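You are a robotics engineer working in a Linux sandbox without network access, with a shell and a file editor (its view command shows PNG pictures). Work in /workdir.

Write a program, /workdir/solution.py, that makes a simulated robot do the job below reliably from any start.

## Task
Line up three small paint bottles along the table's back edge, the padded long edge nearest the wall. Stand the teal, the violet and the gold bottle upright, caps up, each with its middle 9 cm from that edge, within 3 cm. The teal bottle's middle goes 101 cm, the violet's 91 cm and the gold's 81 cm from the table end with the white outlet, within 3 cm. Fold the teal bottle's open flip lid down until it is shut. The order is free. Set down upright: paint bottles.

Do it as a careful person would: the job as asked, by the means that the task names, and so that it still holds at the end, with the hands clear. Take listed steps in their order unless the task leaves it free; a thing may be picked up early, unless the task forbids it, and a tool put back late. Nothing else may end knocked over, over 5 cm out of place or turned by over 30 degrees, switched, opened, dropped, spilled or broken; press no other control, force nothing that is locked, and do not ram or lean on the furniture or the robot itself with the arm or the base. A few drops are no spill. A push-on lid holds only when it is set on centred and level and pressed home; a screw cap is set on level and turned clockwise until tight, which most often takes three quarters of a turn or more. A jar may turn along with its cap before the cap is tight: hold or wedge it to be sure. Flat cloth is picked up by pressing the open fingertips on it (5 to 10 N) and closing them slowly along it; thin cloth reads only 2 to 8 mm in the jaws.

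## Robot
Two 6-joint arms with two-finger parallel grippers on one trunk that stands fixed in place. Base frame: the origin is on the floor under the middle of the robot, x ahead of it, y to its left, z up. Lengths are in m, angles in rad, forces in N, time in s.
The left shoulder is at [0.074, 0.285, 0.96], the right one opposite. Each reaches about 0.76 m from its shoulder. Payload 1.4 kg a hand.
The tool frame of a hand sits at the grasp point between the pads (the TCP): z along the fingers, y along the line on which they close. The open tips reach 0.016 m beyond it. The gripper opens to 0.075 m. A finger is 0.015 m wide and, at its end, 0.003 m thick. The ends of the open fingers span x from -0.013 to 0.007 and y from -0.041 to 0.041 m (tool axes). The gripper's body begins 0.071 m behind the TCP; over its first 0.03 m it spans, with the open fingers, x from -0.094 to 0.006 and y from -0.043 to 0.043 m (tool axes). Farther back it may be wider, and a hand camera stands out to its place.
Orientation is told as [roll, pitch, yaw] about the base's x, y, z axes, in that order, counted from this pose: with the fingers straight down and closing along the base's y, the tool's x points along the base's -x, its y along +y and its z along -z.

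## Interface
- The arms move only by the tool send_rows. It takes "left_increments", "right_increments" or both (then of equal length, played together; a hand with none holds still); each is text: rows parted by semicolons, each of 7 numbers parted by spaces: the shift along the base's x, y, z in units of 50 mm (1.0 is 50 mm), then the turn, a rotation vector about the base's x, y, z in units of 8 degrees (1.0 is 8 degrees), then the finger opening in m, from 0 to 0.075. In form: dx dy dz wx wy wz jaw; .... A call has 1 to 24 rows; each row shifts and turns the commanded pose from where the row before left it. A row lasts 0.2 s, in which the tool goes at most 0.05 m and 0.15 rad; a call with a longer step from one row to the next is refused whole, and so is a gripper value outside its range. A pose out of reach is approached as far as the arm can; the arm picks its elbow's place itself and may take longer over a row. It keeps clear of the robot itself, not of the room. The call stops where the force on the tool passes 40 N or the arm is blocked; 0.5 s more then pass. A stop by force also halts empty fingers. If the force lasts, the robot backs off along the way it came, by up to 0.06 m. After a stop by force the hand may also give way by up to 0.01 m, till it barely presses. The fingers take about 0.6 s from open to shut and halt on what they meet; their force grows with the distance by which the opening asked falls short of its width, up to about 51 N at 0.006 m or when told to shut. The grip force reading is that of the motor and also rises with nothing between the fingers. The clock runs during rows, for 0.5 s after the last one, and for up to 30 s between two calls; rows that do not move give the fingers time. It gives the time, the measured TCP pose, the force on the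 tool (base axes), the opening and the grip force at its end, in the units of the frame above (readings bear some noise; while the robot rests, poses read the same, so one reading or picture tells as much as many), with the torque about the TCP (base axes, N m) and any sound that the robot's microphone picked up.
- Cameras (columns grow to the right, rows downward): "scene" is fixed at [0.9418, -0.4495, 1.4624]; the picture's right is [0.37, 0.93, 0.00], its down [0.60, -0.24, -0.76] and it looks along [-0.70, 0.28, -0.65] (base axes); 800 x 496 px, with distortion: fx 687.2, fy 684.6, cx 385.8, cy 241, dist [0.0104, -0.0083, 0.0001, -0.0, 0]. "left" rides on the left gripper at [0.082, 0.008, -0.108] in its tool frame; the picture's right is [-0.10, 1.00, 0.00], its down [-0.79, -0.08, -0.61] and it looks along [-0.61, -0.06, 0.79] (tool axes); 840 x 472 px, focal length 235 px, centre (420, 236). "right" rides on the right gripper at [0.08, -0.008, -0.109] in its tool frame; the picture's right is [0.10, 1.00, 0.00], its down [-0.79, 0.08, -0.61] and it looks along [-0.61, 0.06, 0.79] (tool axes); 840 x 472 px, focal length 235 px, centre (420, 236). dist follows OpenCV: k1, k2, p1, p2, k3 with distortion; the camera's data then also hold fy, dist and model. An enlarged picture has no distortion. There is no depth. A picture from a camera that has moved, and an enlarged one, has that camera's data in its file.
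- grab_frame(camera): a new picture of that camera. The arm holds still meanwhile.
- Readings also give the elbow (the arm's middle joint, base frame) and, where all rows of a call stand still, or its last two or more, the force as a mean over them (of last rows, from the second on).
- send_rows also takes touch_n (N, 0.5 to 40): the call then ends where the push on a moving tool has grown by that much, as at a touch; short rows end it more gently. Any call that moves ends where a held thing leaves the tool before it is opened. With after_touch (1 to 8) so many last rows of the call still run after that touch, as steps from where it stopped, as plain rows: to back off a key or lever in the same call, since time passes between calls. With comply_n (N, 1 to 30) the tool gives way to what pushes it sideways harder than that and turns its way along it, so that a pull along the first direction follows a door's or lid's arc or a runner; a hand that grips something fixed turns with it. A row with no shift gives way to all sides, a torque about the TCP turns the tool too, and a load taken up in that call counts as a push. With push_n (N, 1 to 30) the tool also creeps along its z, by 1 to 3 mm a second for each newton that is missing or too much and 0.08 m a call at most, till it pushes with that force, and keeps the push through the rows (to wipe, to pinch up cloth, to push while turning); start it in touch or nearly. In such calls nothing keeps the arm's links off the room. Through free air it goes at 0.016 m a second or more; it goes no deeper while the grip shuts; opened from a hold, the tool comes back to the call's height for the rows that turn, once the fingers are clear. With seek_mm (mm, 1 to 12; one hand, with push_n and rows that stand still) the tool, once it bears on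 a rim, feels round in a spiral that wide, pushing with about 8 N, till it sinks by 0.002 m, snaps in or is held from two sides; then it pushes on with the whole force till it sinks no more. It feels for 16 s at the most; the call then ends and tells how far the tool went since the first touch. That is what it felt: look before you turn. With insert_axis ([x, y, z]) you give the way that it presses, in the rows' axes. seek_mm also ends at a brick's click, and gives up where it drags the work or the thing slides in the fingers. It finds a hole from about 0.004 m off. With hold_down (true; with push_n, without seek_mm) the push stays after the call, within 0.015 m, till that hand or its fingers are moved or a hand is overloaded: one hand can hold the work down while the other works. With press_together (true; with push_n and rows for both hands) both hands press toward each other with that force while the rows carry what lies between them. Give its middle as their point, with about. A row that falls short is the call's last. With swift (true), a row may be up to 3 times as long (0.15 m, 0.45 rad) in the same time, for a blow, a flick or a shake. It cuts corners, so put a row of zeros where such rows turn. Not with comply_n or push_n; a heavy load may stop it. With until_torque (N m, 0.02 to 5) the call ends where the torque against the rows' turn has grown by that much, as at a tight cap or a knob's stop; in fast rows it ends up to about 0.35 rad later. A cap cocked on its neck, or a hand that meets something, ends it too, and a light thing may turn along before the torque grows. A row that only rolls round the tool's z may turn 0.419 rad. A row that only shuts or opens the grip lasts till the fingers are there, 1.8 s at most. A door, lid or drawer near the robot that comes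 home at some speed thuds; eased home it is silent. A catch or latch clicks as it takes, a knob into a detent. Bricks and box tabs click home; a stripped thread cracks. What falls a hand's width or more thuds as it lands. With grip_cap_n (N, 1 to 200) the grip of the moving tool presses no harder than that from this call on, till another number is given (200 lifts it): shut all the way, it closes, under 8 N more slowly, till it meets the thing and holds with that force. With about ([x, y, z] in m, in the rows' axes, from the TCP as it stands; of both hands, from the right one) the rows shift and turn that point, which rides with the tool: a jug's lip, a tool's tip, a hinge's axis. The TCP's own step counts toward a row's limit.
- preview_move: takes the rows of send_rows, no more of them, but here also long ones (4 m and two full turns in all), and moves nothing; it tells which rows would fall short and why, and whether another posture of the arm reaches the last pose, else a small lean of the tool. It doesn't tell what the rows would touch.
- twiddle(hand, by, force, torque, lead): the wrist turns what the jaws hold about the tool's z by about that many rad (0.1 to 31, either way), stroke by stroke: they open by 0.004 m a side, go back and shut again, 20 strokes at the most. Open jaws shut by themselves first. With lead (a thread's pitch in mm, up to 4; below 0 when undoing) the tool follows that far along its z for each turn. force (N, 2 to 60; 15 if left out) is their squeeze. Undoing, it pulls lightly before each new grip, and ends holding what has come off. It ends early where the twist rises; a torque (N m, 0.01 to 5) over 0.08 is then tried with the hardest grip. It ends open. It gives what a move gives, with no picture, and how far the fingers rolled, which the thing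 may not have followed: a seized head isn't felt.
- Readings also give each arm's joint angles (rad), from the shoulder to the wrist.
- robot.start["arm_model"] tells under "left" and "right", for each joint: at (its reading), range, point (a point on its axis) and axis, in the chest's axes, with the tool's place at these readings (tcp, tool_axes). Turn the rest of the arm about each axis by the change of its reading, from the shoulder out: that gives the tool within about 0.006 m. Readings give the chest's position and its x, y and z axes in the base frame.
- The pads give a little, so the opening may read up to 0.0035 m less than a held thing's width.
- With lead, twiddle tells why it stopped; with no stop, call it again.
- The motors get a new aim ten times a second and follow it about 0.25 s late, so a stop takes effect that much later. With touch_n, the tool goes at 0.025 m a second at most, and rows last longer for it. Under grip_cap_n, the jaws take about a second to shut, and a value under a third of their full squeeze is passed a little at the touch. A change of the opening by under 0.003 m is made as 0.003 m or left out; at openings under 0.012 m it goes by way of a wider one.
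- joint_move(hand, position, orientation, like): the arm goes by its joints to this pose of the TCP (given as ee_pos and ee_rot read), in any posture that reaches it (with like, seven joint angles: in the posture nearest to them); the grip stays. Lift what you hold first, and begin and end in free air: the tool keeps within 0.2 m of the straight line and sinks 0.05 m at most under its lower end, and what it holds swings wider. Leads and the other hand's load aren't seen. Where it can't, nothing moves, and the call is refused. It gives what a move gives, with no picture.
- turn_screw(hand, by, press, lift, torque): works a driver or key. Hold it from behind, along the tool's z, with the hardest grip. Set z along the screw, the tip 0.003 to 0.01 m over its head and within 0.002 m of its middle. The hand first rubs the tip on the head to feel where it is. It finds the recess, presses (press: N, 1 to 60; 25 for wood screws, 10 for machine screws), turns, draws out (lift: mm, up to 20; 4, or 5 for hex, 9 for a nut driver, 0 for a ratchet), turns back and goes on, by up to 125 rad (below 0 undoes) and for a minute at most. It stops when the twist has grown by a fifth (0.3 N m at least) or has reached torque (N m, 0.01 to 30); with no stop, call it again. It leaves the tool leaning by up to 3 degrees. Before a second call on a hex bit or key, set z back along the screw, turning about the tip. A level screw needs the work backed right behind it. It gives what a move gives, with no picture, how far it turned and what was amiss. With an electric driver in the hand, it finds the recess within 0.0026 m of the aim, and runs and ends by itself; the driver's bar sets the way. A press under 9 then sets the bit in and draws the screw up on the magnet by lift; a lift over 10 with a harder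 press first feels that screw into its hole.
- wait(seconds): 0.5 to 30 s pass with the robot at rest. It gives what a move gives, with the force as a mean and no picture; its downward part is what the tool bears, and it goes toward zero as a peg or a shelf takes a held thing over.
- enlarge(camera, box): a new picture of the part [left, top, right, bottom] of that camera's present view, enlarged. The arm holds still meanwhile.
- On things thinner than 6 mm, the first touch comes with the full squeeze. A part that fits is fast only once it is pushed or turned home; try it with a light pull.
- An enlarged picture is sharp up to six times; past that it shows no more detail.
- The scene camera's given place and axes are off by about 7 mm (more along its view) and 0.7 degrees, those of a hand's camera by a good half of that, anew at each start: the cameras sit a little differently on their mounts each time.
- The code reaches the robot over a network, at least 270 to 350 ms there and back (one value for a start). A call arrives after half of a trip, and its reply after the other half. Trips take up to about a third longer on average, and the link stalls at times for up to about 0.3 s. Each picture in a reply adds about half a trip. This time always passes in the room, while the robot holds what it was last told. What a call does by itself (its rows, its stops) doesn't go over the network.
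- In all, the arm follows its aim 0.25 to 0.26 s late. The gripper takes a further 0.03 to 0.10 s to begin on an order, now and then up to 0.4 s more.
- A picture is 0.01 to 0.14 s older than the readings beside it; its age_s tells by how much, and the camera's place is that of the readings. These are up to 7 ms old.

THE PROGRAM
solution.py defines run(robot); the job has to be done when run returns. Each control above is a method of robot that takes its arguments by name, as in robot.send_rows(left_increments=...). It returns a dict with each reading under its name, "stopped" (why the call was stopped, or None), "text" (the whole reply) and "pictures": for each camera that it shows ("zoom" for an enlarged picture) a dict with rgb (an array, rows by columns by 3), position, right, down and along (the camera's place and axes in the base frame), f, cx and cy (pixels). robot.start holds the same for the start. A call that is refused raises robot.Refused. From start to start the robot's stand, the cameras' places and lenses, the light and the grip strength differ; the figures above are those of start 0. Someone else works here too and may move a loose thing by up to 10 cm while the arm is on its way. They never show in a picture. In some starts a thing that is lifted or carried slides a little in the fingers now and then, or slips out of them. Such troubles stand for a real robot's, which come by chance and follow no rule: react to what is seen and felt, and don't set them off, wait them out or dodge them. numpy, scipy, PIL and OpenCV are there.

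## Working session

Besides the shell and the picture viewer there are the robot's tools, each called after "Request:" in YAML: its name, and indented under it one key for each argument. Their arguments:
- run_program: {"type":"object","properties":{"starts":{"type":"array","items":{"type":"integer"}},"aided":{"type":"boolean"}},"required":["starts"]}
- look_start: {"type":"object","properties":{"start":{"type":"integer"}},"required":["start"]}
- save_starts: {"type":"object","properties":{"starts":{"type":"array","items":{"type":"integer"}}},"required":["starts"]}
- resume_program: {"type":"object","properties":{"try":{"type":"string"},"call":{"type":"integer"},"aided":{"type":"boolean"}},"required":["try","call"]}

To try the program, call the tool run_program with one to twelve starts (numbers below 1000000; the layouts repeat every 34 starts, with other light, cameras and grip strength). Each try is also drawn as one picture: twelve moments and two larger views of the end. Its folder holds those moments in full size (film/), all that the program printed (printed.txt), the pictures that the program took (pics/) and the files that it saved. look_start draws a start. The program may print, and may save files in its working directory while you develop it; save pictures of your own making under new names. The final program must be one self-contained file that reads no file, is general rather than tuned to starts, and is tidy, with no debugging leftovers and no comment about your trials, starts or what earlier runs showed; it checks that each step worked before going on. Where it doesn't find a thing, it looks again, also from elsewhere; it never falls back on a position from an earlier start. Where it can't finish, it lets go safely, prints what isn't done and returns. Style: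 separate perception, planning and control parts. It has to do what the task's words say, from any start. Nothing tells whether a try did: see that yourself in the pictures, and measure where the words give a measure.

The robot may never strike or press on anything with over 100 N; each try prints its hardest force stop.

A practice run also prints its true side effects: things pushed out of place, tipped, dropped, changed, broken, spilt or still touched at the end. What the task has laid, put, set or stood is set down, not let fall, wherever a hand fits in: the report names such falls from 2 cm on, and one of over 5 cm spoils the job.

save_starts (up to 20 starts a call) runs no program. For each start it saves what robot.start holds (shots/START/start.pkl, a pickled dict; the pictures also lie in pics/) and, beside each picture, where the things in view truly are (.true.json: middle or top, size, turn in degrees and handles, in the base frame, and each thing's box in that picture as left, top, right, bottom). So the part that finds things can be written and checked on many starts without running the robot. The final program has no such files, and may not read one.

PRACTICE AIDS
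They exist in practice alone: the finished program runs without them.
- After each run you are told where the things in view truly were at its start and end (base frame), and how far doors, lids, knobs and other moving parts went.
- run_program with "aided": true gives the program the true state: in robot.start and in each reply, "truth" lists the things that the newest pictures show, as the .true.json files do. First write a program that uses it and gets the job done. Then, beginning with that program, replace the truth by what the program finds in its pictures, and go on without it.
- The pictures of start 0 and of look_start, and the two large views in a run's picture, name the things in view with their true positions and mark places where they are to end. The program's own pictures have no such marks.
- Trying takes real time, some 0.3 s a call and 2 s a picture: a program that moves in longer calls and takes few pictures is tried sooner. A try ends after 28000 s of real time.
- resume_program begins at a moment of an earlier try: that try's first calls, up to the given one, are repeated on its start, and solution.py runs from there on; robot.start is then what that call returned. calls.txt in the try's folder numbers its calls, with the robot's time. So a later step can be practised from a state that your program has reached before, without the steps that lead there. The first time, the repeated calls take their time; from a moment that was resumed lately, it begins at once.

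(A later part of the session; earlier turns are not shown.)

Request:
run_program:
  starts: [4321,65432,90125,246810,555555,31337,717171,424242,960012,802701]
  aided: false

```text
start 4321: the program ran to its end; ended at 282 s after 139 calls; force stops 0; side effects: none; picture: runs/029_start4321/film.png
truly, at the start (base frame, m): teal paint bottle middle [0.497, -0.211, 0.779], turned 92.0 degrees; padded table back top [0.335, -0.05, 0.762], turned 90.0 degrees; teal bottle lid middle [0.432, -0.213, 0.765], turned to 87.5 degrees (shut 0.0, open 150.0); violet paint bottle middle [0.508, -0.107, 0.778], turned 94.0 degrees; gold paint bottle middle [0.505, 0.095, 0.778], turned 92.0 degrees; copper jar cap middle [0.5, -0.38, 0.856], turned 90.0 degrees; teal bottle cap middle [0.453, -0.212, 0.78], turned 92.0 degrees; copper paint jar middle [0.5, -0.38, 0.811], turned 90.0 degrees; violet bottle lid middle [0.455, -0.111, 0.778], turned to 0.0 degrees (shut 0.0, open 150.0); violet bottle cap middle [0.465, -0.11, 0.778], turned 94.0 degrees; berry bottle lid middle [0.4, 0.25, 0.863], turned to -0.0 degrees (shut 0.0, open 150.0); berry bottle cap middle [0.4, 0.25, 0.853], turned 90.0 degrees; gold bottle lid middle [0.451, 0.093, 0.778], turned to 0.0 degrees (shut 0.0, open 150.0); gold bottle cap middle [0.461, 0.093, 0.778], turned 92.0 degrees; teal stir stick middle [0.627, -0.224, 0.831], turned -4.0 degrees; copper stir stick middle [0.634, -0.325, 0.831], turned 11.0 degrees
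truly, at the end (base frame, m): teal paint bottle middle [0.354, -0.142, 0.81], turned -6.0 degrees; padded table back top [0.335, -0.05, 0.762], turned 90.0 degrees; teal bottle lid middle [0.354, -0.142, 0.863], turned to -0.0 degrees (shut 0.0, open 150.0); violet paint bottle middle [0.355, -0.047, 0.81], turned 18.0 degrees; gold paint bottle middle [0.358, 0.058, 0.81], turned -66.0 degrees; teal bottle cap middle [0.354, -0.142, 0.853], turned -6.0 degrees; berry bottle lid middle [0.4, 0.25, 0.863], turned to -0.0 degrees (shut 0.0, open 150.0); berry bottle cap middle [0.4, 0.25, 0.853], turned 90.0 degrees; clean stir stick middle [0.343, 0.377, 0.839], turned 21.0 degrees; clean stir stick middle [0.311, 0.404, 0.839], turned -99.0 degrees; violet bottle lid middle [0.355, -0.047, 0.863], turned to -0.0 degrees (shut 0.0, open 150.0); gold bottle lid middle [0.358, 0.057, 0.863], turned to -0.0 degrees (shut 0.0, open 150.0); berry paint bottle middle [0.4, 0.25, 0.81], turned 90.0 degrees; clean stir stick middle [0.351, 0.419, 0.839], turned 138.0 degrees; violet bottle cap middle [0.355, -0.047, 0.853], turned 18.0 degrees; gold bottle cap middle [0.358, 0.058, 0.853], turned -66.0 degrees
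truly, parts that move: teal bottle lid turns from 0 (shut) to 150 (open) degrees: 87.5 at the start, -0 to 87.5 on the way, -0 at the end; violet bottle lid turns from 0 (shut) to 150 (open) degrees: 0 at the start, 0 to 0 on the way, -0 at the end; berry bottle lid turns from 0 (shut) to 150 (open) degrees: -0 at the start, -0 to -0 on the way, -0 at the end; gold bottle lid turns from 0 (shut) to 150 (open) degrees: 0 at the start, 0 to 0 on the way, -0 at the end; medium pump slides from 0 (shut) to 18 (open) mm: -0 at the start, -0 to -0 on the way, -0 at the end
Done: the bottles stand in line, and the lid is shut.

start 65432: the program ran to its end; ended at 283 s after 141 calls; force stops 0; side effects: none; picture: runs/029_start65432/film.png
truly, at the start (base frame, m): teal paint bottle middle [0.547, -0.16, 0.779], turned 92.0 degrees; padded table back top [0.385, 0.0, 0.762], turned 90.0 degrees; teal bottle lid middle [0.482, -0.163, 0.765], turned to 87.5 degrees (shut 0.0, open 150.0); violet paint bottle middle [0.558, -0.057, 0.778], turned 94.0 degrees; gold paint bottle middle [0.554, 0.145, 0.778], turned 92.0 degrees; teal bottle cap middle [0.503, -0.162, 0.78], turned 92.0 degrees; copper jar cap middle [0.55, -0.33, 0.856], turned 90.0 degrees; copper paint jar middle [0.55, -0.33, 0.811], turned 90.0 degrees; violet bottle lid middle [0.505, -0.061, 0.778], turned to 0.0 degrees (shut 0.0, open 150.0); berry bottle lid middle [0.45, 0.3, 0.863], turned to -0.0 degrees (shut 0.0, open 150.0); violet bottle cap middle [0.515, -0.06, 0.778], turned 94.0 degrees; berry bottle cap middle [0.45, 0.3, 0.853], turned 90.0 degrees; gold bottle lid middle [0.501, 0.143, 0.778], turned to 0.0 degrees (shut 0.0, open 150.0); gold bottle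 cap middle [0.511, 0.144, 0.778], turned 92.0 degrees; berry paint bottle middle [0.45, 0.3, 0.81], turned 90.0 degrees; water spray bottle middle [0.395, -0.532, 0.874], turned 90.0 degrees
truly, at the end (base frame, m): teal paint bottle middle [0.401, -0.089, 0.81], turned -6.0 degrees; padded table back top [0.385, 0.0, 0.762], turned 90.0 degrees; teal bottle lid middle [0.401, -0.09, 0.863], turned to -0.0 degrees (shut 0.0, open 150.0); violet paint bottle middle [0.402, 0.0, 0.81], turned 22.0 degrees; gold paint bottle middle [0.402, 0.099, 0.81], turned -55.0 degrees; berry bottle lid middle [0.45, 0.3, 0.863], turned to -0.0 degrees (shut 0.0, open 150.0); gold bottle lid middle [0.402, 0.099, 0.863], turned to -0.0 degrees (shut 0.0, open 150.0); berry bottle cap middle [0.45, 0.3, 0.853], turned 90.0 degrees; gold bottle cap middle [0.402, 0.099, 0.853], turned -55.0 degrees; teal bottle cap middle [0.401, -0.089, 0.853], turned -6.0 degrees; clean stir stick middle [0.393, 0.427, 0.839], turned 21.0 degrees; clean stir stick middle [0.361, 0.454, 0.839], turned -99.0 degrees; berry paint bottle middle [0.45, 0.3, 0.81], turned 90.0 degrees; clean stir stick middle [0.401, 0.469, 0.839], turned 138.0 degrees; violet bottle lid middle [0.402, 0.0, 0.863], turned to -0.0 degrees (shut 0.0, open 150.0); violet bottle cap middle [0.402, 0.0, 0.853], turned 22.0 degrees
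truly, parts that move: teal bottle lid turns from 0 (shut) to 150 (open) degrees: 87.5 at the start, -0 to 87.5 on the way, -0 at the end; violet bottle lid turns from 0 (shut) to 150 (open) degrees: 0 at the start, 0 to 0 on the way, -0 at the end; berry bottle lid turns from 0 (shut) to 150 (open) degrees: -0 at the start, -0 to -0 on the way, -0 at the end; gold bottle lid turns from 0 (shut) to 150 (open) degrees: 0 at the start, 0 to 0 on the way, -0 at the end; spray trigger turns from 0 (shut) to 20 (open) degrees: -0 at the start, -0 to -0 on the way, -0 at the end; medium pump slides from 0 (shut) to 18 (open) mm: -0 at the start, -0 to -0 on the way, -0 at the end
Done: the bottles stand in line, and the lid is shut.

start 90125: the program ran to its end; ended at 284 s after 135 calls; force stops 0; side effects: none; picture: runs/029_start90125/film.png
truly, at the start (base frame, m): teal paint bottle middle [0.497, -0.161, 0.779], turned 92.0 degrees; padded table back top [0.335, 0.0, 0.762], turned 90.0 degrees; teal bottle lid middle [0.432, -0.163, 0.765], turned to 87.5 degrees (shut 0.0, open 150.0); violet paint bottle middle [0.508, -0.057, 0.778], turned 94.0 degrees; gold paint bottle middle [0.505, 0.145, 0.778], turned 92.0 degrees; teal bottle cap middle [0.453, -0.162, 0.78], turned 92.0 degrees; copper jar cap middle [0.5, -0.33, 0.856], turned 90.0 degrees; violet bottle lid middle [0.455, -0.061, 0.778], turned to 0.0 degrees (shut 0.0, open 150.0); copper paint jar middle [0.5, -0.33, 0.811], turned 90.0 degrees; violet bottle cap middle [0.465, -0.06, 0.778], turned 94.0 degrees; gold bottle lid middle [0.451, 0.143, 0.778], turned to 0.0 degrees (shut 0.0, open 150.0); gold bottle cap middle [0.461, 0.143, 0.778], turned 92.0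 degrees; berry bottle lid middle [0.4, 0.3, 0.863], turned to -0.0 degrees (shut 0.0, open 150.0); berry bottle cap middle [0.4, 0.3, 0.853], turned 90.0 degrees; berry paint bottle middle [0.4, 0.3, 0.81], turned 90.0 degrees; teal stir stick middle [0.627, -0.174, 0.831], turned -4.0 degrees
truly, at the end (base frame, m): teal paint bottle middle [0.351, -0.097, 0.81], turned 3.0 degrees; padded table back top [0.335, 0.0, 0.762], turned 90.0 degrees; teal bottle lid middle [0.351, -0.097, 0.863], turned to -0.0 degrees (shut 0.0, open 150.0); violet paint bottle middle [0.353, -0.001, 0.81], turned 25.0 degrees; gold paint bottle middle [0.359, 0.102, 0.81], turned -65.0 degrees; berry bottle lid middle [0.4, 0.3, 0.863], turned to -0.0 degrees (shut 0.0, open 150.0); berry bottle cap middle [0.4, 0.3, 0.853], turned 90.0 degrees; gold bottle lid middle [0.358, 0.102, 0.863], turned to -0.0 degrees (shut 0.0, open 150.0); teal bottle cap middle [0.351, -0.097, 0.853], turned 3.0 degrees; gold bottle cap middle [0.359, 0.102, 0.853], turned -65.0 degrees; clean stir stick middle [0.343, 0.427, 0.839], turned 21.0 degrees; berry paint bottle middle [0.4, 0.3, 0.81], turned 90.0 degrees; clean stir stick middle [0.311, 0.454, 0.839], turned -99.0 degrees; copper jar cap middle [0.5, -0.33, 0.856], turned 90.0 degrees; clean stir stick middle [0.351, 0.469, 0.839], turned 138.0 degrees; violet bottle lid middle [0.353, -0.001, 0.863], turned to -0.0 degrees (shut 0.0, open 150.0)
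truly, parts that move: teal bottle lid turns from 0 (shut) to 150 (open) degrees: 87.5 at the start, -0 to 87.5 on the way, -0 at the end; violet bottle lid turns from 0 (shut) to 150 (open) degrees: 0 at the start, 0 to 0 on the way, -0 at the end; gold bottle lid turns from 0 (shut) to 150 (open) degrees: 0 at the start, 0 to 0 on the way, -0 at the end; berry bottle lid turns from 0 (shut) to 150 (open) degrees: -0 at the start, -0 to -0 on the way, -0 at the end; spray trigger turns from 0 (shut) to 20 (open) degrees: -0 at the start, -0 to -0 on the way, -0 at the end; medium pump slides from 0 (shut) to 18 (open) mm: -0 at the start, -0 to -0 on the way, -0 at the end
Done: the bottles stand in line, and the lid is shut.

start 246810: the program ran to its end; ended at 272 s after 135 calls; force stops 0; side effects: none; picture: runs/029_start246810/film.png
truly, at the start (base frame, m): teal paint bottle middle [0.547, -0.161, 0.779], turned 92.0 degrees; padded table back top [0.385, 0.0, 0.762], turned 90.0 degrees; teal bottle lid middle [0.482, -0.163, 0.765], turned to 87.5 degrees (shut 0.0, open 150.0); violet paint bottle middle [0.558, -0.057, 0.778], turned 94.0 degrees; gold paint bottle middle [0.555, 0.145, 0.778], turned 92.0 degrees; teal bottle cap middle [0.503, -0.162, 0.78], turned 92.0 degrees; berry bottle lid middle [0.45, 0.3, 0.863], turned to -0.0 degrees (shut 0.0, open 150.0); copper jar cap middle [0.55, -0.33, 0.856], turned 90.0 degrees; berry bottle cap middle [0.45, 0.3, 0.853], turned 90.0 degrees; violet bottle lid middle [0.505, -0.061, 0.778], turned to 0.0 degrees (shut 0.0, open 150.0); gold bottle lid middle [0.501, 0.143, 0.778], turned to 0.0 degrees (shut 0.0, open 150.0); violet bottle cap middle [0.515,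 -0.06, 0.778], turned 94.0 degrees; copper paint jar middle [0.55, -0.33, 0.811], turned 90.0 degrees; gold bottle cap middle [0.511, 0.143, 0.778], turned 92.0 degrees; berry paint bottle middle [0.45, 0.3, 0.81], turned 90.0 degrees; water spray bottle middle [0.395, -0.533, 0.874], turned 90.0 degrees
truly, at the end (base frame, m): teal paint bottle middle [0.403, -0.093, 0.81], turned -5.0 degrees; padded table back top [0.385, 0.0, 0.762], turned 90.0 degrees; teal bottle lid middle [0.403, -0.093, 0.863], turned to -0.0 degrees (shut 0.0, open 150.0); violet paint bottle middle [0.403, -0.001, 0.81], turned 24.0 degrees; gold paint bottle middle [0.405, 0.101, 0.81], turned -54.0 degrees; berry bottle lid middle [0.45, 0.3, 0.863], turned to -0.0 degrees (shut 0.0, open 150.0); gold bottle lid middle [0.405, 0.101, 0.863], turned to -0.0 degrees (shut 0.0, open 150.0); berry bottle cap middle [0.45, 0.3, 0.853], turned 90.0 degrees; gold bottle cap middle [0.405, 0.101, 0.853], turned -54.0 degrees; teal bottle cap middle [0.403, -0.093, 0.853], turned -5.0 degrees; clean stir stick middle [0.393, 0.427, 0.839], turned 21.0 degrees; clean stir stick middle [0.361, 0.454, 0.839], turned -99.0 degrees; berry paint bottle middle [0.45, 0.3, 0.81], turned 90.0 degrees; clean stir stick middle [0.401, 0.469, 0.839], turned 138.0 degrees; violet bottle lid middle [0.403, -0.001, 0.863], turned to -0.0 degrees (shut 0.0, open 150.0); violet bottle cap middle [0.403, -0.001, 0.853], turned 24.0 degrees
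truly, parts that move: teal bottle lid turns from 0 (shut) to 150 (open) degrees: 87.5 at the start, -0 to 87.5 on the way, -0 at the end; berry bottle lid turns from 0 (shut) to 150 (open) degrees: -0 at the start, -0 to -0 on the way, -0 at the end; violet bottle lid turns from 0 (shut) to 150 (open) degrees: 0 at the start, 0 to 0 on the way, -0 at the end; gold bottle lid turns from 0 (shut) to 150 (open) degrees: 0 at the start, 0 to 0 on the way, -0 at the end; spray trigger turns from 0 (shut) to 20 (open) degrees: -0 at the start, -0 to -0 on the way, -0 at the end; medium pump slides from 0 (shut) to 18 (open) mm: -0 at the start, -0 to -0 on the way, -0 at the end
Done: the bottles stand in line, and the lid is shut.

start 555555: the program ran to its end; ended at 276 s after 134 calls; force stops 0; side effects: none; picture: runs/029_start555555/film.png
truly, at the start (base frame, m): teal paint bottle middle [0.497, -0.16, 0.779], turned 92.0 degrees; padded table back top [0.335, 0.0, 0.762], turned 90.0 degrees; teal bottle lid middle [0.432, -0.163, 0.765], turned to 87.5 degrees (shut 0.0, open 150.0); violet paint bottle middle [0.508, -0.057, 0.778], turned 94.0 degrees; gold paint bottle middle [0.504, 0.145, 0.778], turned 92.0 degrees; copper jar cap middle [0.5, -0.33, 0.856], turned 90.0 degrees; gold bottle lid middle [0.451, 0.143, 0.778], turned to 0.0 degrees (shut 0.0, open 150.0); gold bottle cap middle [0.461, 0.144, 0.778], turned 92.0 degrees; teal bottle cap middle [0.453, -0.162, 0.78], turned 92.0 degrees; violet bottle lid middle [0.455, -0.061, 0.778], turned to 0.0 degrees (shut 0.0, open 150.0); copper paint jar middle [0.5, -0.33, 0.811], turned 90.0 degrees; violet bottle cap middle [0.465, -0.06, 0.778], turned 94.0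 degrees; berry bottle lid middle [0.4, 0.3, 0.863], turned to -0.0 degrees (shut 0.0, open 150.0); berry bottle cap middle [0.4, 0.3, 0.853], turned 90.0 degrees; berry paint bottle middle [0.4, 0.3, 0.81], turned 90.0 degrees; water spray bottle middle [0.345, -0.532, 0.874], turned 90.0 degrees
truly, at the end (base frame, m): teal paint bottle middle [0.358, -0.091, 0.81], turned 5.0 degrees; padded table back top [0.335, 0.0, 0.762], turned 90.0 degrees; teal bottle lid middle [0.358, -0.091, 0.863], turned to -0.0 degrees (shut 0.0, open 150.0); violet paint bottle middle [0.356, 0.005, 0.81], turned 24.0 degrees; gold paint bottle middle [0.357, 0.1, 0.81], turned -63.0 degrees; berry bottle lid middle [0.4, 0.3, 0.863], turned to -0.0 degrees (shut 0.0, open 150.0); berry bottle cap middle [0.4, 0.3, 0.853], turned 90.0 degrees; gold bottle lid middle [0.357, 0.1, 0.863], turned to -0.0 degrees (shut 0.0, open 150.0); gold bottle cap middle [0.357, 0.1, 0.853], turned -63.0 degrees; teal bottle cap middle [0.358, -0.091, 0.853], turned 5.0 degrees; berry paint bottle middle [0.4, 0.3, 0.81], turned 90.0 degrees; clean stir stick middle [0.343, 0.427, 0.839], turned 21.0 degrees; clean stir stick middle [0.311, 0.454, 0.839], turned -99.0 degrees; clean stir stick middle [0.351, 0.469, 0.839], turned 138.0 degrees; copper jar cap middle [0.5, -0.33, 0.856], turned 90.0 degrees; violet bottle lid middle [0.356, 0.005, 0.863], turned to -0.0 degrees (shut 0.0, open 150.0)
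truly, parts that move: teal bottle lid turns from 0 (shut) to 150 (open) degrees: 87.5 at the start, -0 to 87.5 on the way, -0 at the end; gold bottle lid turns from 0 (shut) to 150 (open) degrees: 0 at the start, 0 to 0 on the way, -0 at the end; violet bottle lid turns from 0 (shut) to 150 (open) degrees: 0 at the start, 0 to 0 on the way, -0 at the end; berry bottle lid turns from 0 (shut) to 150 (open) degrees: -0 at the start, -0 to -0 on the way, -0 at the end; spray trigger turns from 0 (shut) to 20 (open) degrees: -0 at the start, -0 to -0 on the way, -0 at the end; medium pump slides from 0 (shut) to 18 (open) mm: -0 at the start, -0 to -0 on the way, -0 at the end
Done: the bottles stand in line, and the lid is shut.

start 31337: the program ran to its end; ended at 274 s after 137 calls; force stops 0; side effects: none; picture: runs/029_start31337/film.png
truly, at the start (base frame, m): teal paint bottle middle [0.497, -0.161, 0.779], turned 92.0 degrees; padded table back top [0.335, 0.0, 0.762], turned 90.0 degrees; teal bottle lid middle [0.432, -0.163, 0.765], turned to 87.5 degrees (shut 0.0, open 150.0); violet paint bottle middle [0.508, -0.057, 0.778], turned 94.0 degrees; gold paint bottle middle [0.505, 0.145, 0.778], turned 92.0 degrees; teal bottle cap middle [0.453, -0.162, 0.78], turned 92.0 degrees; gold bottle lid middle [0.451, 0.143, 0.778], turned to 0.0 degrees (shut 0.0, open 150.0); copper jar cap middle [0.5, -0.33, 0.856], turned 90.0 degrees; gold bottle cap middle [0.461, 0.143, 0.778], turned 92.0 degrees; violet bottle lid middle [0.455, -0.061, 0.778], turned to 0.0 degrees (shut 0.0, open 150.0); violet bottle cap middle [0.465, -0.06, 0.778], turned 94.0 degrees; berry bottle lid middle [0.4, 0.3, 0.863], turned to -0.0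 degrees (shut 0.0, open 150.0); copper paint jar middle [0.5, -0.33, 0.811], turned 90.0 degrees; berry bottle cap middle [0.4, 0.3, 0.853], turned 90.0 degrees; berry paint bottle middle [0.4, 0.3, 0.81], turned 90.0 degrees; teal stir stick middle [0.627, -0.174, 0.831], turned -4.0 degrees
truly, at the end (base frame, m): teal paint bottle middle [0.352, -0.094, 0.81], turned 5.0 degrees; padded table back top [0.335, 0.0, 0.762], turned 90.0 degrees; teal bottle lid middle [0.352, -0.094, 0.863], turned to -0.0 degrees (shut 0.0, open 150.0); violet paint bottle middle [0.355, 0.0, 0.81], turned 21.0 degrees; gold paint bottle middle [0.359, 0.101, 0.81], turned -64.0 degrees; berry bottle lid middle [0.4, 0.3, 0.863], turned to -0.0 degrees (shut 0.0, open 150.0); berry bottle cap middle [0.4, 0.3, 0.853], turned 90.0 degrees; gold bottle lid middle [0.358, 0.101, 0.863], turned to -0.0 degrees (shut 0.0, open 150.0); gold bottle cap middle [0.359, 0.101, 0.853], turned -64.0 degrees; teal bottle cap middle [0.352, -0.094, 0.853], turned 5.0 degrees; berry paint bottle middle [0.4, 0.3, 0.81], turned 90.0 degrees; clean stir stick middle [0.343, 0.427, 0.839], turned 21.0 degrees; clean stir stick middle [0.311, 0.454, 0.839], turned -99.0 degrees; clean stir stick middle [0.351, 0.469, 0.839], turned 138.0 degrees; copper jar cap middle [0.5, -0.33, 0.856], turned 90.0 degrees; violet bottle lid middle [0.355, 0.0, 0.863], turned to -0.0 degrees (shut 0.0, open 150.0)
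truly, parts that move: teal bottle lid turns from 0 (shut) to 150 (open) degrees: 87.5 at the start, -0 to 87.5 on the way, -0 at the end; gold bottle lid turns from 0 (shut) to 150 (open) degrees: 0 at the start, 0 to 0 on the way, -0 at the end; violet bottle lid turns from 0 (shut) to 150 (open) degrees: 0 at the start, 0 to 0 on the way, -0 at the end; berry bottle lid turns from 0 (shut) to 150 (open) degrees: -0 at the start, -0 to -0 on the way, -0 at the end; spray trigger turns from 0 (shut) to 20 (open) degrees: -0 at the start, -0 to -0 on the way, -0 at the end; medium pump slides from 0 (shut) to 18 (open) mm: -0 at the start, -0 to -0 on the way, -0 at the end
Done: the bottles stand in line, and the lid is shut.

start 717171: the program ran to its end; ended at 277 s after 136 calls; force stops 0; side effects: none; picture: runs/029_start717171/film.png
truly, at the start (base frame, m): teal paint bottle middle [0.497, -0.211, 0.779], turned 92.0 degrees; padded table back top [0.335, -0.05, 0.762], turned 90.0 degrees; teal bottle lid middle [0.432, -0.213, 0.765], turned to 87.5 degrees (shut 0.0, open 150.0); violet paint bottle middle [0.508, -0.107, 0.778], turned 94.0 degrees; gold paint bottle middle [0.505, 0.095, 0.778], turned 92.0 degrees; berry bottle lid middle [0.4, 0.25, 0.863], turned to -0.0 degrees (shut 0.0, open 150.0); berry bottle cap middle [0.4, 0.25, 0.853], turned 90.0 degrees; gold bottle lid middle [0.451, 0.093, 0.778], turned to 0.0 degrees (shut 0.0, open 150.0); gold bottle cap middle [0.461, 0.093, 0.778], turned 92.0 degrees; teal bottle cap middle [0.453, -0.212, 0.78], turned 92.0 degrees; berry paint bottle middle [0.4, 0.25, 0.81], turned 90.0 degrees; copper jar cap middle [0.5, -0.38, 0.856], turned 90.0 degrees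; violet bottle lid middle [0.455, -0.111, 0.778], turned to 0.0 degrees (shut 0.0, open 150.0); copper paint jar middle [0.5, -0.38, 0.811], turned 90.0 degrees; violet bottle cap middle [0.465, -0.11, 0.778], turned 94.0 degrees; clean stir stick middle [0.343, 0.377, 0.839], turned 21.0 degrees
truly, at the end (base frame, m): teal paint bottle middle [0.352, -0.147, 0.81], turned -9.0 degrees; padded table back top [0.335, -0.05, 0.762], turned 90.0 degrees; teal bottle lid middle [0.352, -0.148, 0.863], turned to -0.0 degrees (shut 0.0, open 150.0); violet paint bottle middle [0.354, -0.048, 0.81], turned 148.0 degrees; gold paint bottle middle [0.355, 0.047, 0.81], turned 147.0 degrees; teal bottle cap middle [0.352, -0.147, 0.853], turned -9.0 degrees; berry bottle lid middle [0.4, 0.25, 0.863], turned to -0.0 degrees (shut 0.0, open 150.0); berry bottle cap middle [0.4, 0.25, 0.853], turned 90.0 degrees; clean stir stick middle [0.343, 0.377, 0.839], turned 21.0 degrees; clean stir stick middle [0.311, 0.404, 0.839], turned -99.0 degrees; violet bottle lid middle [0.354, -0.048, 0.863], turned to -0.0 degrees (shut 0.0, open 150.0); berry paint bottle middle [0.4, 0.25, 0.81], turned 90.0 degrees; gold bottle lid middle [0.355, 0.047, 0.863], turned to -0.0 degrees (shut 0.0, open 150.0); violet bottle cap middle [0.354, -0.048, 0.853], turned 148.0 degrees; clean stir stick middle [0.351, 0.419, 0.839], turned 138.0 degrees; gold bottle cap middle [0.355, 0.047, 0.853], turned 147.0 degrees
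truly, parts that move: teal bottle lid turns from 0 (shut) to 150 (open) degrees: 87.5 at the start, -0 to 87.5 on the way, -0 at the end; berry bottle lid turns from 0 (shut) to 150 (open) degrees: -0 at the start, -0 to -0 on the way, -0 at the end; gold bottle lid turns from 0 (shut) to 150 (open) degrees: 0 at the start, 0 to 0 on the way, -0 at the end; violet bottle lid turns from 0 (shut) to 150 (open) degrees: 0 at the start, 0 to 0 on the way, -0 at the end; medium pump slides from 0 (shut) to 18 (open) mm: -0 at the start, -0 to -0 on the way, -0 at the end
Done: the bottles stand in line, and the lid is shut.

start 424242: the program ran to its end; ended at 268 s after 136 calls; force stops 0; side effects: none; picture: runs/029_start424242/film.png
truly, at the start (base frame, m): teal paint bottle middle [0.547, -0.16, 0.779], turned 92.0 degrees; padded table back top [0.385, 0.0, 0.762], turned 90.0 degrees; teal bottle lid middle [0.482, -0.163, 0.765], turned to 87.5 degrees (shut 0.0, open 150.0); violet paint bottle middle [0.558, -0.057, 0.778], turned 94.0 degrees; gold paint bottle middle [0.554, 0.145, 0.778], turned 92.0 degrees; copper jar cap middle [0.55, -0.33, 0.856], turned 90.0 degrees; teal bottle cap middle [0.503, -0.162, 0.78], turned 92.0 degrees; copper paint jar middle [0.55, -0.33, 0.811], turned 90.0 degrees; berry bottle lid middle [0.45, 0.3, 0.863], turned to -0.0 degrees (shut 0.0, open 150.0); berry bottle cap middle [0.45, 0.3, 0.853], turned 90.0 degrees; violet bottle lid middle [0.505, -0.061, 0.778], turned to 0.0 degrees (shut 0.0, open 150.0); violet bottle cap middle [0.515, -0.06, 0.778], turned 94.0 degrees; gold bottle lid middle [0.501, 0.143, 0.778], turned to 0.0 degrees (shut 0.0, open 150.0); gold bottle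 cap middle [0.511, 0.144, 0.778], turned 92.0 degrees; water spray bottle middle [0.395, -0.532, 0.874], turned 90.0 degrees; berry paint bottle middle [0.45, 0.3, 0.81], turned 90.0 degrees
truly, at the end (base frame, m): teal paint bottle middle [0.403, -0.096, 0.81], turned 8.0 degrees; padded table back top [0.385, 0.0, 0.762], turned 90.0 degrees; teal bottle lid middle [0.403, -0.096, 0.863], turned to -0.0 degrees (shut 0.0, open 150.0); violet paint bottle middle [0.404, 0.001, 0.81], turned 28.0 degrees; gold paint bottle middle [0.406, 0.104, 0.81], turned -58.0 degrees; berry bottle lid middle [0.45, 0.3, 0.863], turned to -0.0 degrees (shut 0.0, open 150.0); gold bottle lid middle [0.406, 0.104, 0.863], turned to -0.0 degrees (shut 0.0, open 150.0); berry bottle cap middle [0.45, 0.3, 0.853], turned 90.0 degrees; gold bottle cap middle [0.406, 0.104, 0.853], turned -58.0 degrees; teal bottle cap middle [0.403, -0.096, 0.853], turned 8.0 degrees; clean stir stick middle [0.393, 0.427, 0.839], turned 21.0 degrees; clean stir stick middle [0.361, 0.454, 0.839], turned -99.0 degrees; berry paint bottle middle [0.45, 0.3, 0.81], turned 90.0 degrees; clean stir stick middle [0.401, 0.469, 0.839], turned 138.0 degrees; violet bottle lid middle [0.404, 0.0, 0.863], turned to -0.0 degrees (shut 0.0, open 150.0); stick pot middle [0.385, 0.45, 0.804], turned 90.0 degrees
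truly, parts that move: teal bottle lid turns from 0 (shut) to 150 (open) degrees: 87.5 at the start, -0 to 87.5 on the way, -0 at the end; berry bottle lid turns from 0 (shut) to 150 (open) degrees: -0 at the start, -0 to -0 on the way, -0 at the end; violet bottle lid turns from 0 (shut) to 150 (open) degrees: 0 at the start, 0 to 0 on the way, -0 at the end; gold bottle lid turns from 0 (shut) to 150 (open) degrees: 0 at the start, 0 to 0 on the way, -0 at the end; spray trigger turns from 0 (shut) to 20 (open) degrees: -0 at the start, -0 to -0 on the way, -0 at the end; medium pump slides from 0 (shut) to 18 (open) mm: -0 at the start, -0 to -0 on the way, -0 at the end
Done: the bottles stand in line, and the lid is shut.

start 960012: the program ran to its end; ended at 275 s after 139 calls; force stops 0; side effects: none; picture: runs/029_start960012/film.png
truly, at the start (base frame, m): teal paint bottle middle [0.547, -0.16, 0.779], turned 92.0 degrees; padded table back top [0.385, 0.0, 0.762], turned 90.0 degrees; teal bottle lid middle [0.482, -0.163, 0.765], turned to 87.5 degrees (shut 0.0, open 150.0); violet paint bottle middle [0.558, -0.057, 0.778], turned 94.0 degrees; gold paint bottle middle [0.554, 0.145, 0.778], turned 92.0 degrees; teal bottle cap middle [0.503, -0.162, 0.78], turned 92.0 degrees; berry bottle lid middle [0.45, 0.3, 0.863], turned to -0.0 degrees (shut 0.0, open 150.0); copper jar cap middle [0.55, -0.33, 0.856], turned 90.0 degrees; berry bottle cap middle [0.45, 0.3, 0.853], turned 90.0 degrees; gold bottle lid middle [0.501, 0.143, 0.778], turned to 0.0 degrees (shut 0.0, open 150.0); gold bottle cap middle [0.511, 0.144, 0.778], turned 92.0 degrees; copper paint jar middle [0.55, -0.33, 0.811], turned 90.0 degrees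; berry paint bottle middle [0.45, 0.3, 0.81], turned 90.0 degrees; violet bottle lid middle [0.505, -0.061, 0.778], turned to 0.0 degrees (shut 0.0, open 150.0); violet bottle cap middle [0.515, -0.06, 0.778], turned 94.0 degrees; water spray bottle middle [0.395, -0.532, 0.874], turned 90.0 degrees
truly, at the end (base frame, m): teal paint bottle middle [0.401, -0.093, 0.81], turned -6.0 degrees; padded table back top [0.385, 0.0, 0.762], turned 90.0 degrees; teal bottle lid middle [0.401, -0.093, 0.863], turned to -0.0 degrees (shut 0.0, open 150.0); violet paint bottle middle [0.402, -0.007, 0.81], turned 161.0 degrees; gold paint bottle middle [0.404, 0.101, 0.81], turned -56.0 degrees; berry bottle lid middle [0.45, 0.3, 0.863], turned to -0.0 degrees (shut 0.0, open 150.0); gold bottle lid middle [0.403, 0.101, 0.863], turned to -0.0 degrees (shut 0.0, open 150.0); berry bottle cap middle [0.45, 0.3, 0.853], turned 90.0 degrees; gold bottle cap middle [0.404, 0.101, 0.853], turned -56.0 degrees; teal bottle cap middle [0.401, -0.093, 0.853], turned -6.0 degrees; clean stir stick middle [0.393, 0.427, 0.839], turned 21.0 degrees; clean stir stick middle [0.361, 0.454, 0.839], turned -99.0 degrees; berry paint bottle middle [0.45, 0.3, 0.81], turned 90.0 degrees; clean stir stick middle [0.401, 0.469, 0.839], turned 138.0 degrees; violet bottle lid middle [0.402, -0.006, 0.863], turned to -0.0 degrees (shut 0.0, open 150.0); violet bottle cap middle [0.402, -0.007, 0.853], turned 161.0 degrees
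truly, parts that move: teal bottle lid turns from 0 (shut) to 150 (open) degrees: 87.5 at the start, -0 to 87.5 on the way, -0 at the end; berry bottle lid turns from 0 (shut) to 150 (open) degrees: -0 at the start, -0 to -0 on the way, -0 at the end; gold bottle lid turns from 0 (shut) to 150 (open) degrees: 0 at the start, 0 to 0 on the way, -0 at the end; violet bottle lid turns from 0 (shut) to 150 (open) degrees: 0 at the start, 0 to 0 on the way, -0 at the end; spray trigger turns from 0 (shut) to 20 (open) degrees: -0 at the start, -0 to -0 on the way, -0 at the end; medium pump slides from 0 (shut) to 18 (open) mm: -0 at the start, -0 to -0 on the way, -0 at the end
Done: the bottles stand in line, and the lid is shut.

start 802701: the program ran to its end; ended at 282 s after 135 calls; force stops 0; side effects: none; picture: runs/029_start802701/film.png
truly, at the start (base frame, m): teal paint bottle middle [0.497, -0.16, 0.779], turned 92.0 degrees; padded table back top [0.335, 0.0, 0.762], turned 90.0 degrees; teal bottle lid middle [0.432, -0.163, 0.765], turned to 87.5 degrees (shut 0.0, open 150.0); violet paint bottle middle [0.508, -0.057, 0.778], turned 94.0 degrees; gold paint bottle middle [0.504, 0.145, 0.778], turned 92.0 degrees; gold bottle lid middle [0.451, 0.143, 0.778], turned to 0.0 degrees (shut 0.0, open 150.0); gold bottle cap middle [0.461, 0.144, 0.778], turned 92.0 degrees; berry bottle lid middle [0.4, 0.3, 0.863], turned to -0.0 degrees (shut 0.0, open 150.0); berry bottle cap middle [0.4, 0.3, 0.853], turned 90.0 degrees; copper jar cap middle [0.5, -0.33, 0.856], turned 90.0 degrees; teal bottle cap middle [0.453, -0.162, 0.78], turned 92.0 degrees; berry paint bottle middle [0.4, 0.3, 0.81], turned 90.0 degrees;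 violet bottle lid middle [0.455, -0.061, 0.778], turned to 0.0 degrees (shut 0.0, open 150.0); violet bottle cap middle [0.465, -0.06, 0.778], turned 94.0 degrees; copper paint jar middle [0.5, -0.33, 0.811], turned 90.0 degrees; gold stir stick middle [0.619, 0.111, 0.831], turned 7.0 degrees
truly, at the end (base frame, m): teal paint bottle middle [0.353, -0.097, 0.81], turned 4.0 degrees; padded table back top [0.335, 0.0, 0.762], turned 90.0 degrees; teal bottle lid middle [0.353, -0.098, 0.863], turned to -0.0 degrees (shut 0.0, open 150.0); violet paint bottle middle [0.355, -0.007, 0.81], turned 154.0 degrees; gold paint bottle middle [0.358, 0.098, 0.81], turned -66.0 degrees; berry bottle lid middle [0.4, 0.3, 0.863], turned to -0.0 degrees (shut 0.0, open 150.0); berry bottle cap middle [0.4, 0.3, 0.853], turned 90.0 degrees; teal bottle cap middle [0.353, -0.097, 0.853], turned 4.0 degrees; gold bottle lid middle [0.358, 0.098, 0.863], turned to -0.0 degrees (shut 0.0, open 150.0); gold bottle cap middle [0.358, 0.098, 0.853], turned -66.0 degrees; clean stir stick middle [0.343, 0.427, 0.839], turned 21.0 degrees; berry paint bottle middle [0.4, 0.3, 0.81], turned 90.0 degrees; clean stir stick middle [0.311, 0.454, 0.839], turned -99.0 degrees; violet bottle lid middle [0.355, -0.007, 0.863], turned to -0.0 degrees (shut 0.0, open 150.0); copper jar cap middle [0.5, -0.33, 0.856], turned 90.0 degrees; clean stir stick middle [0.351, 0.469, 0.839], turned 138.0 degrees
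truly, parts that move: teal bottle lid turns from 0 (shut) to 150 (open) degrees: 87.5 at the start, -0 to 87.5 on the way, -0 at the end; gold bottle lid turns from 0 (shut) to 150 (open) degrees: 0 at the start, 0 to 0 on the way, -0 at the end; berry bottle lid turns from 0 (shut) to 150 (open) degrees: -0 at the start, -0 to -0 on the way, -0 at the end; violet bottle lid turns from 0 (shut) to 150 (open) degrees: 0 at the start, 0 to 0 on the way, -0 at the end; spray trigger turns from 0 (shut) to 20 (open) degrees: -0 at the start, -0 to -0 on the way, -0 at the end; medium pump slides from 0 (shut) to 18 (open) mm: -0 at the start, -0 to -0 on the way, -0 at the end
Done: the bottles stand in line, and the lid is shut.
```

```bash
cd /workdir && md5sum solution.py runs/029_start555555/solution.py runs/028_start680020/solution.py && grep -cE 'open\(|pickle|truth|dev only|_Rec' solution.py; grep -n '#' solution.py | grep -iE 'start [0-9]|run [0-9]|earlier run|debug|todo' ; wc -l solution.py
```

```text
953bc9259987a5f3297809bbde2028aa  solution.py
953bc9259987a5f3297809bbde2028aa  runs/029_start555555/solution.py
953bc9259987a5f3297809bbde2028aa  runs/028_start680020/solution.py
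0
1661 solution.py
```

View /workdir/runs/029_start555555/film.png

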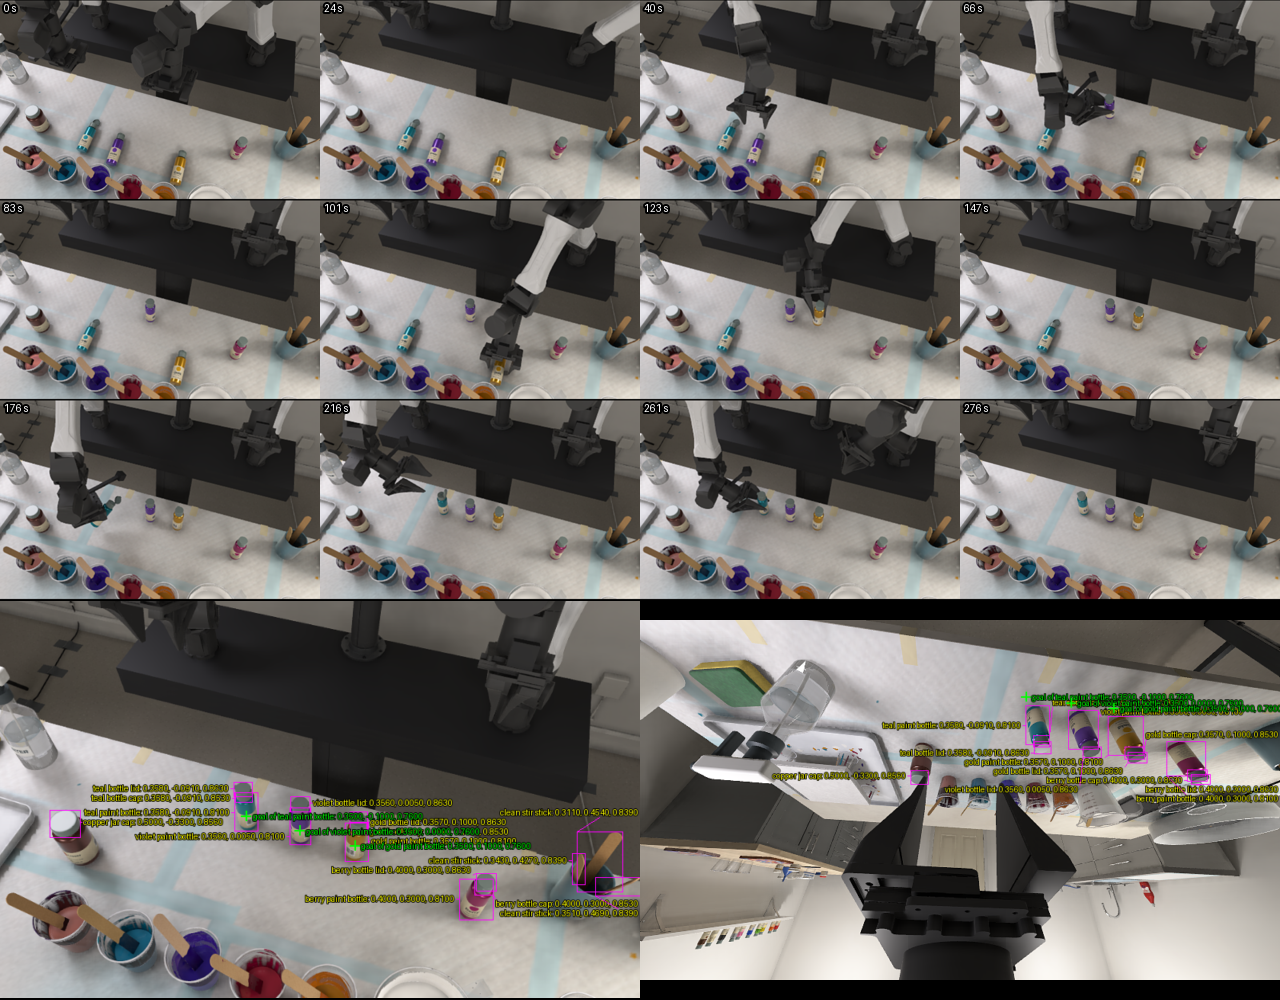

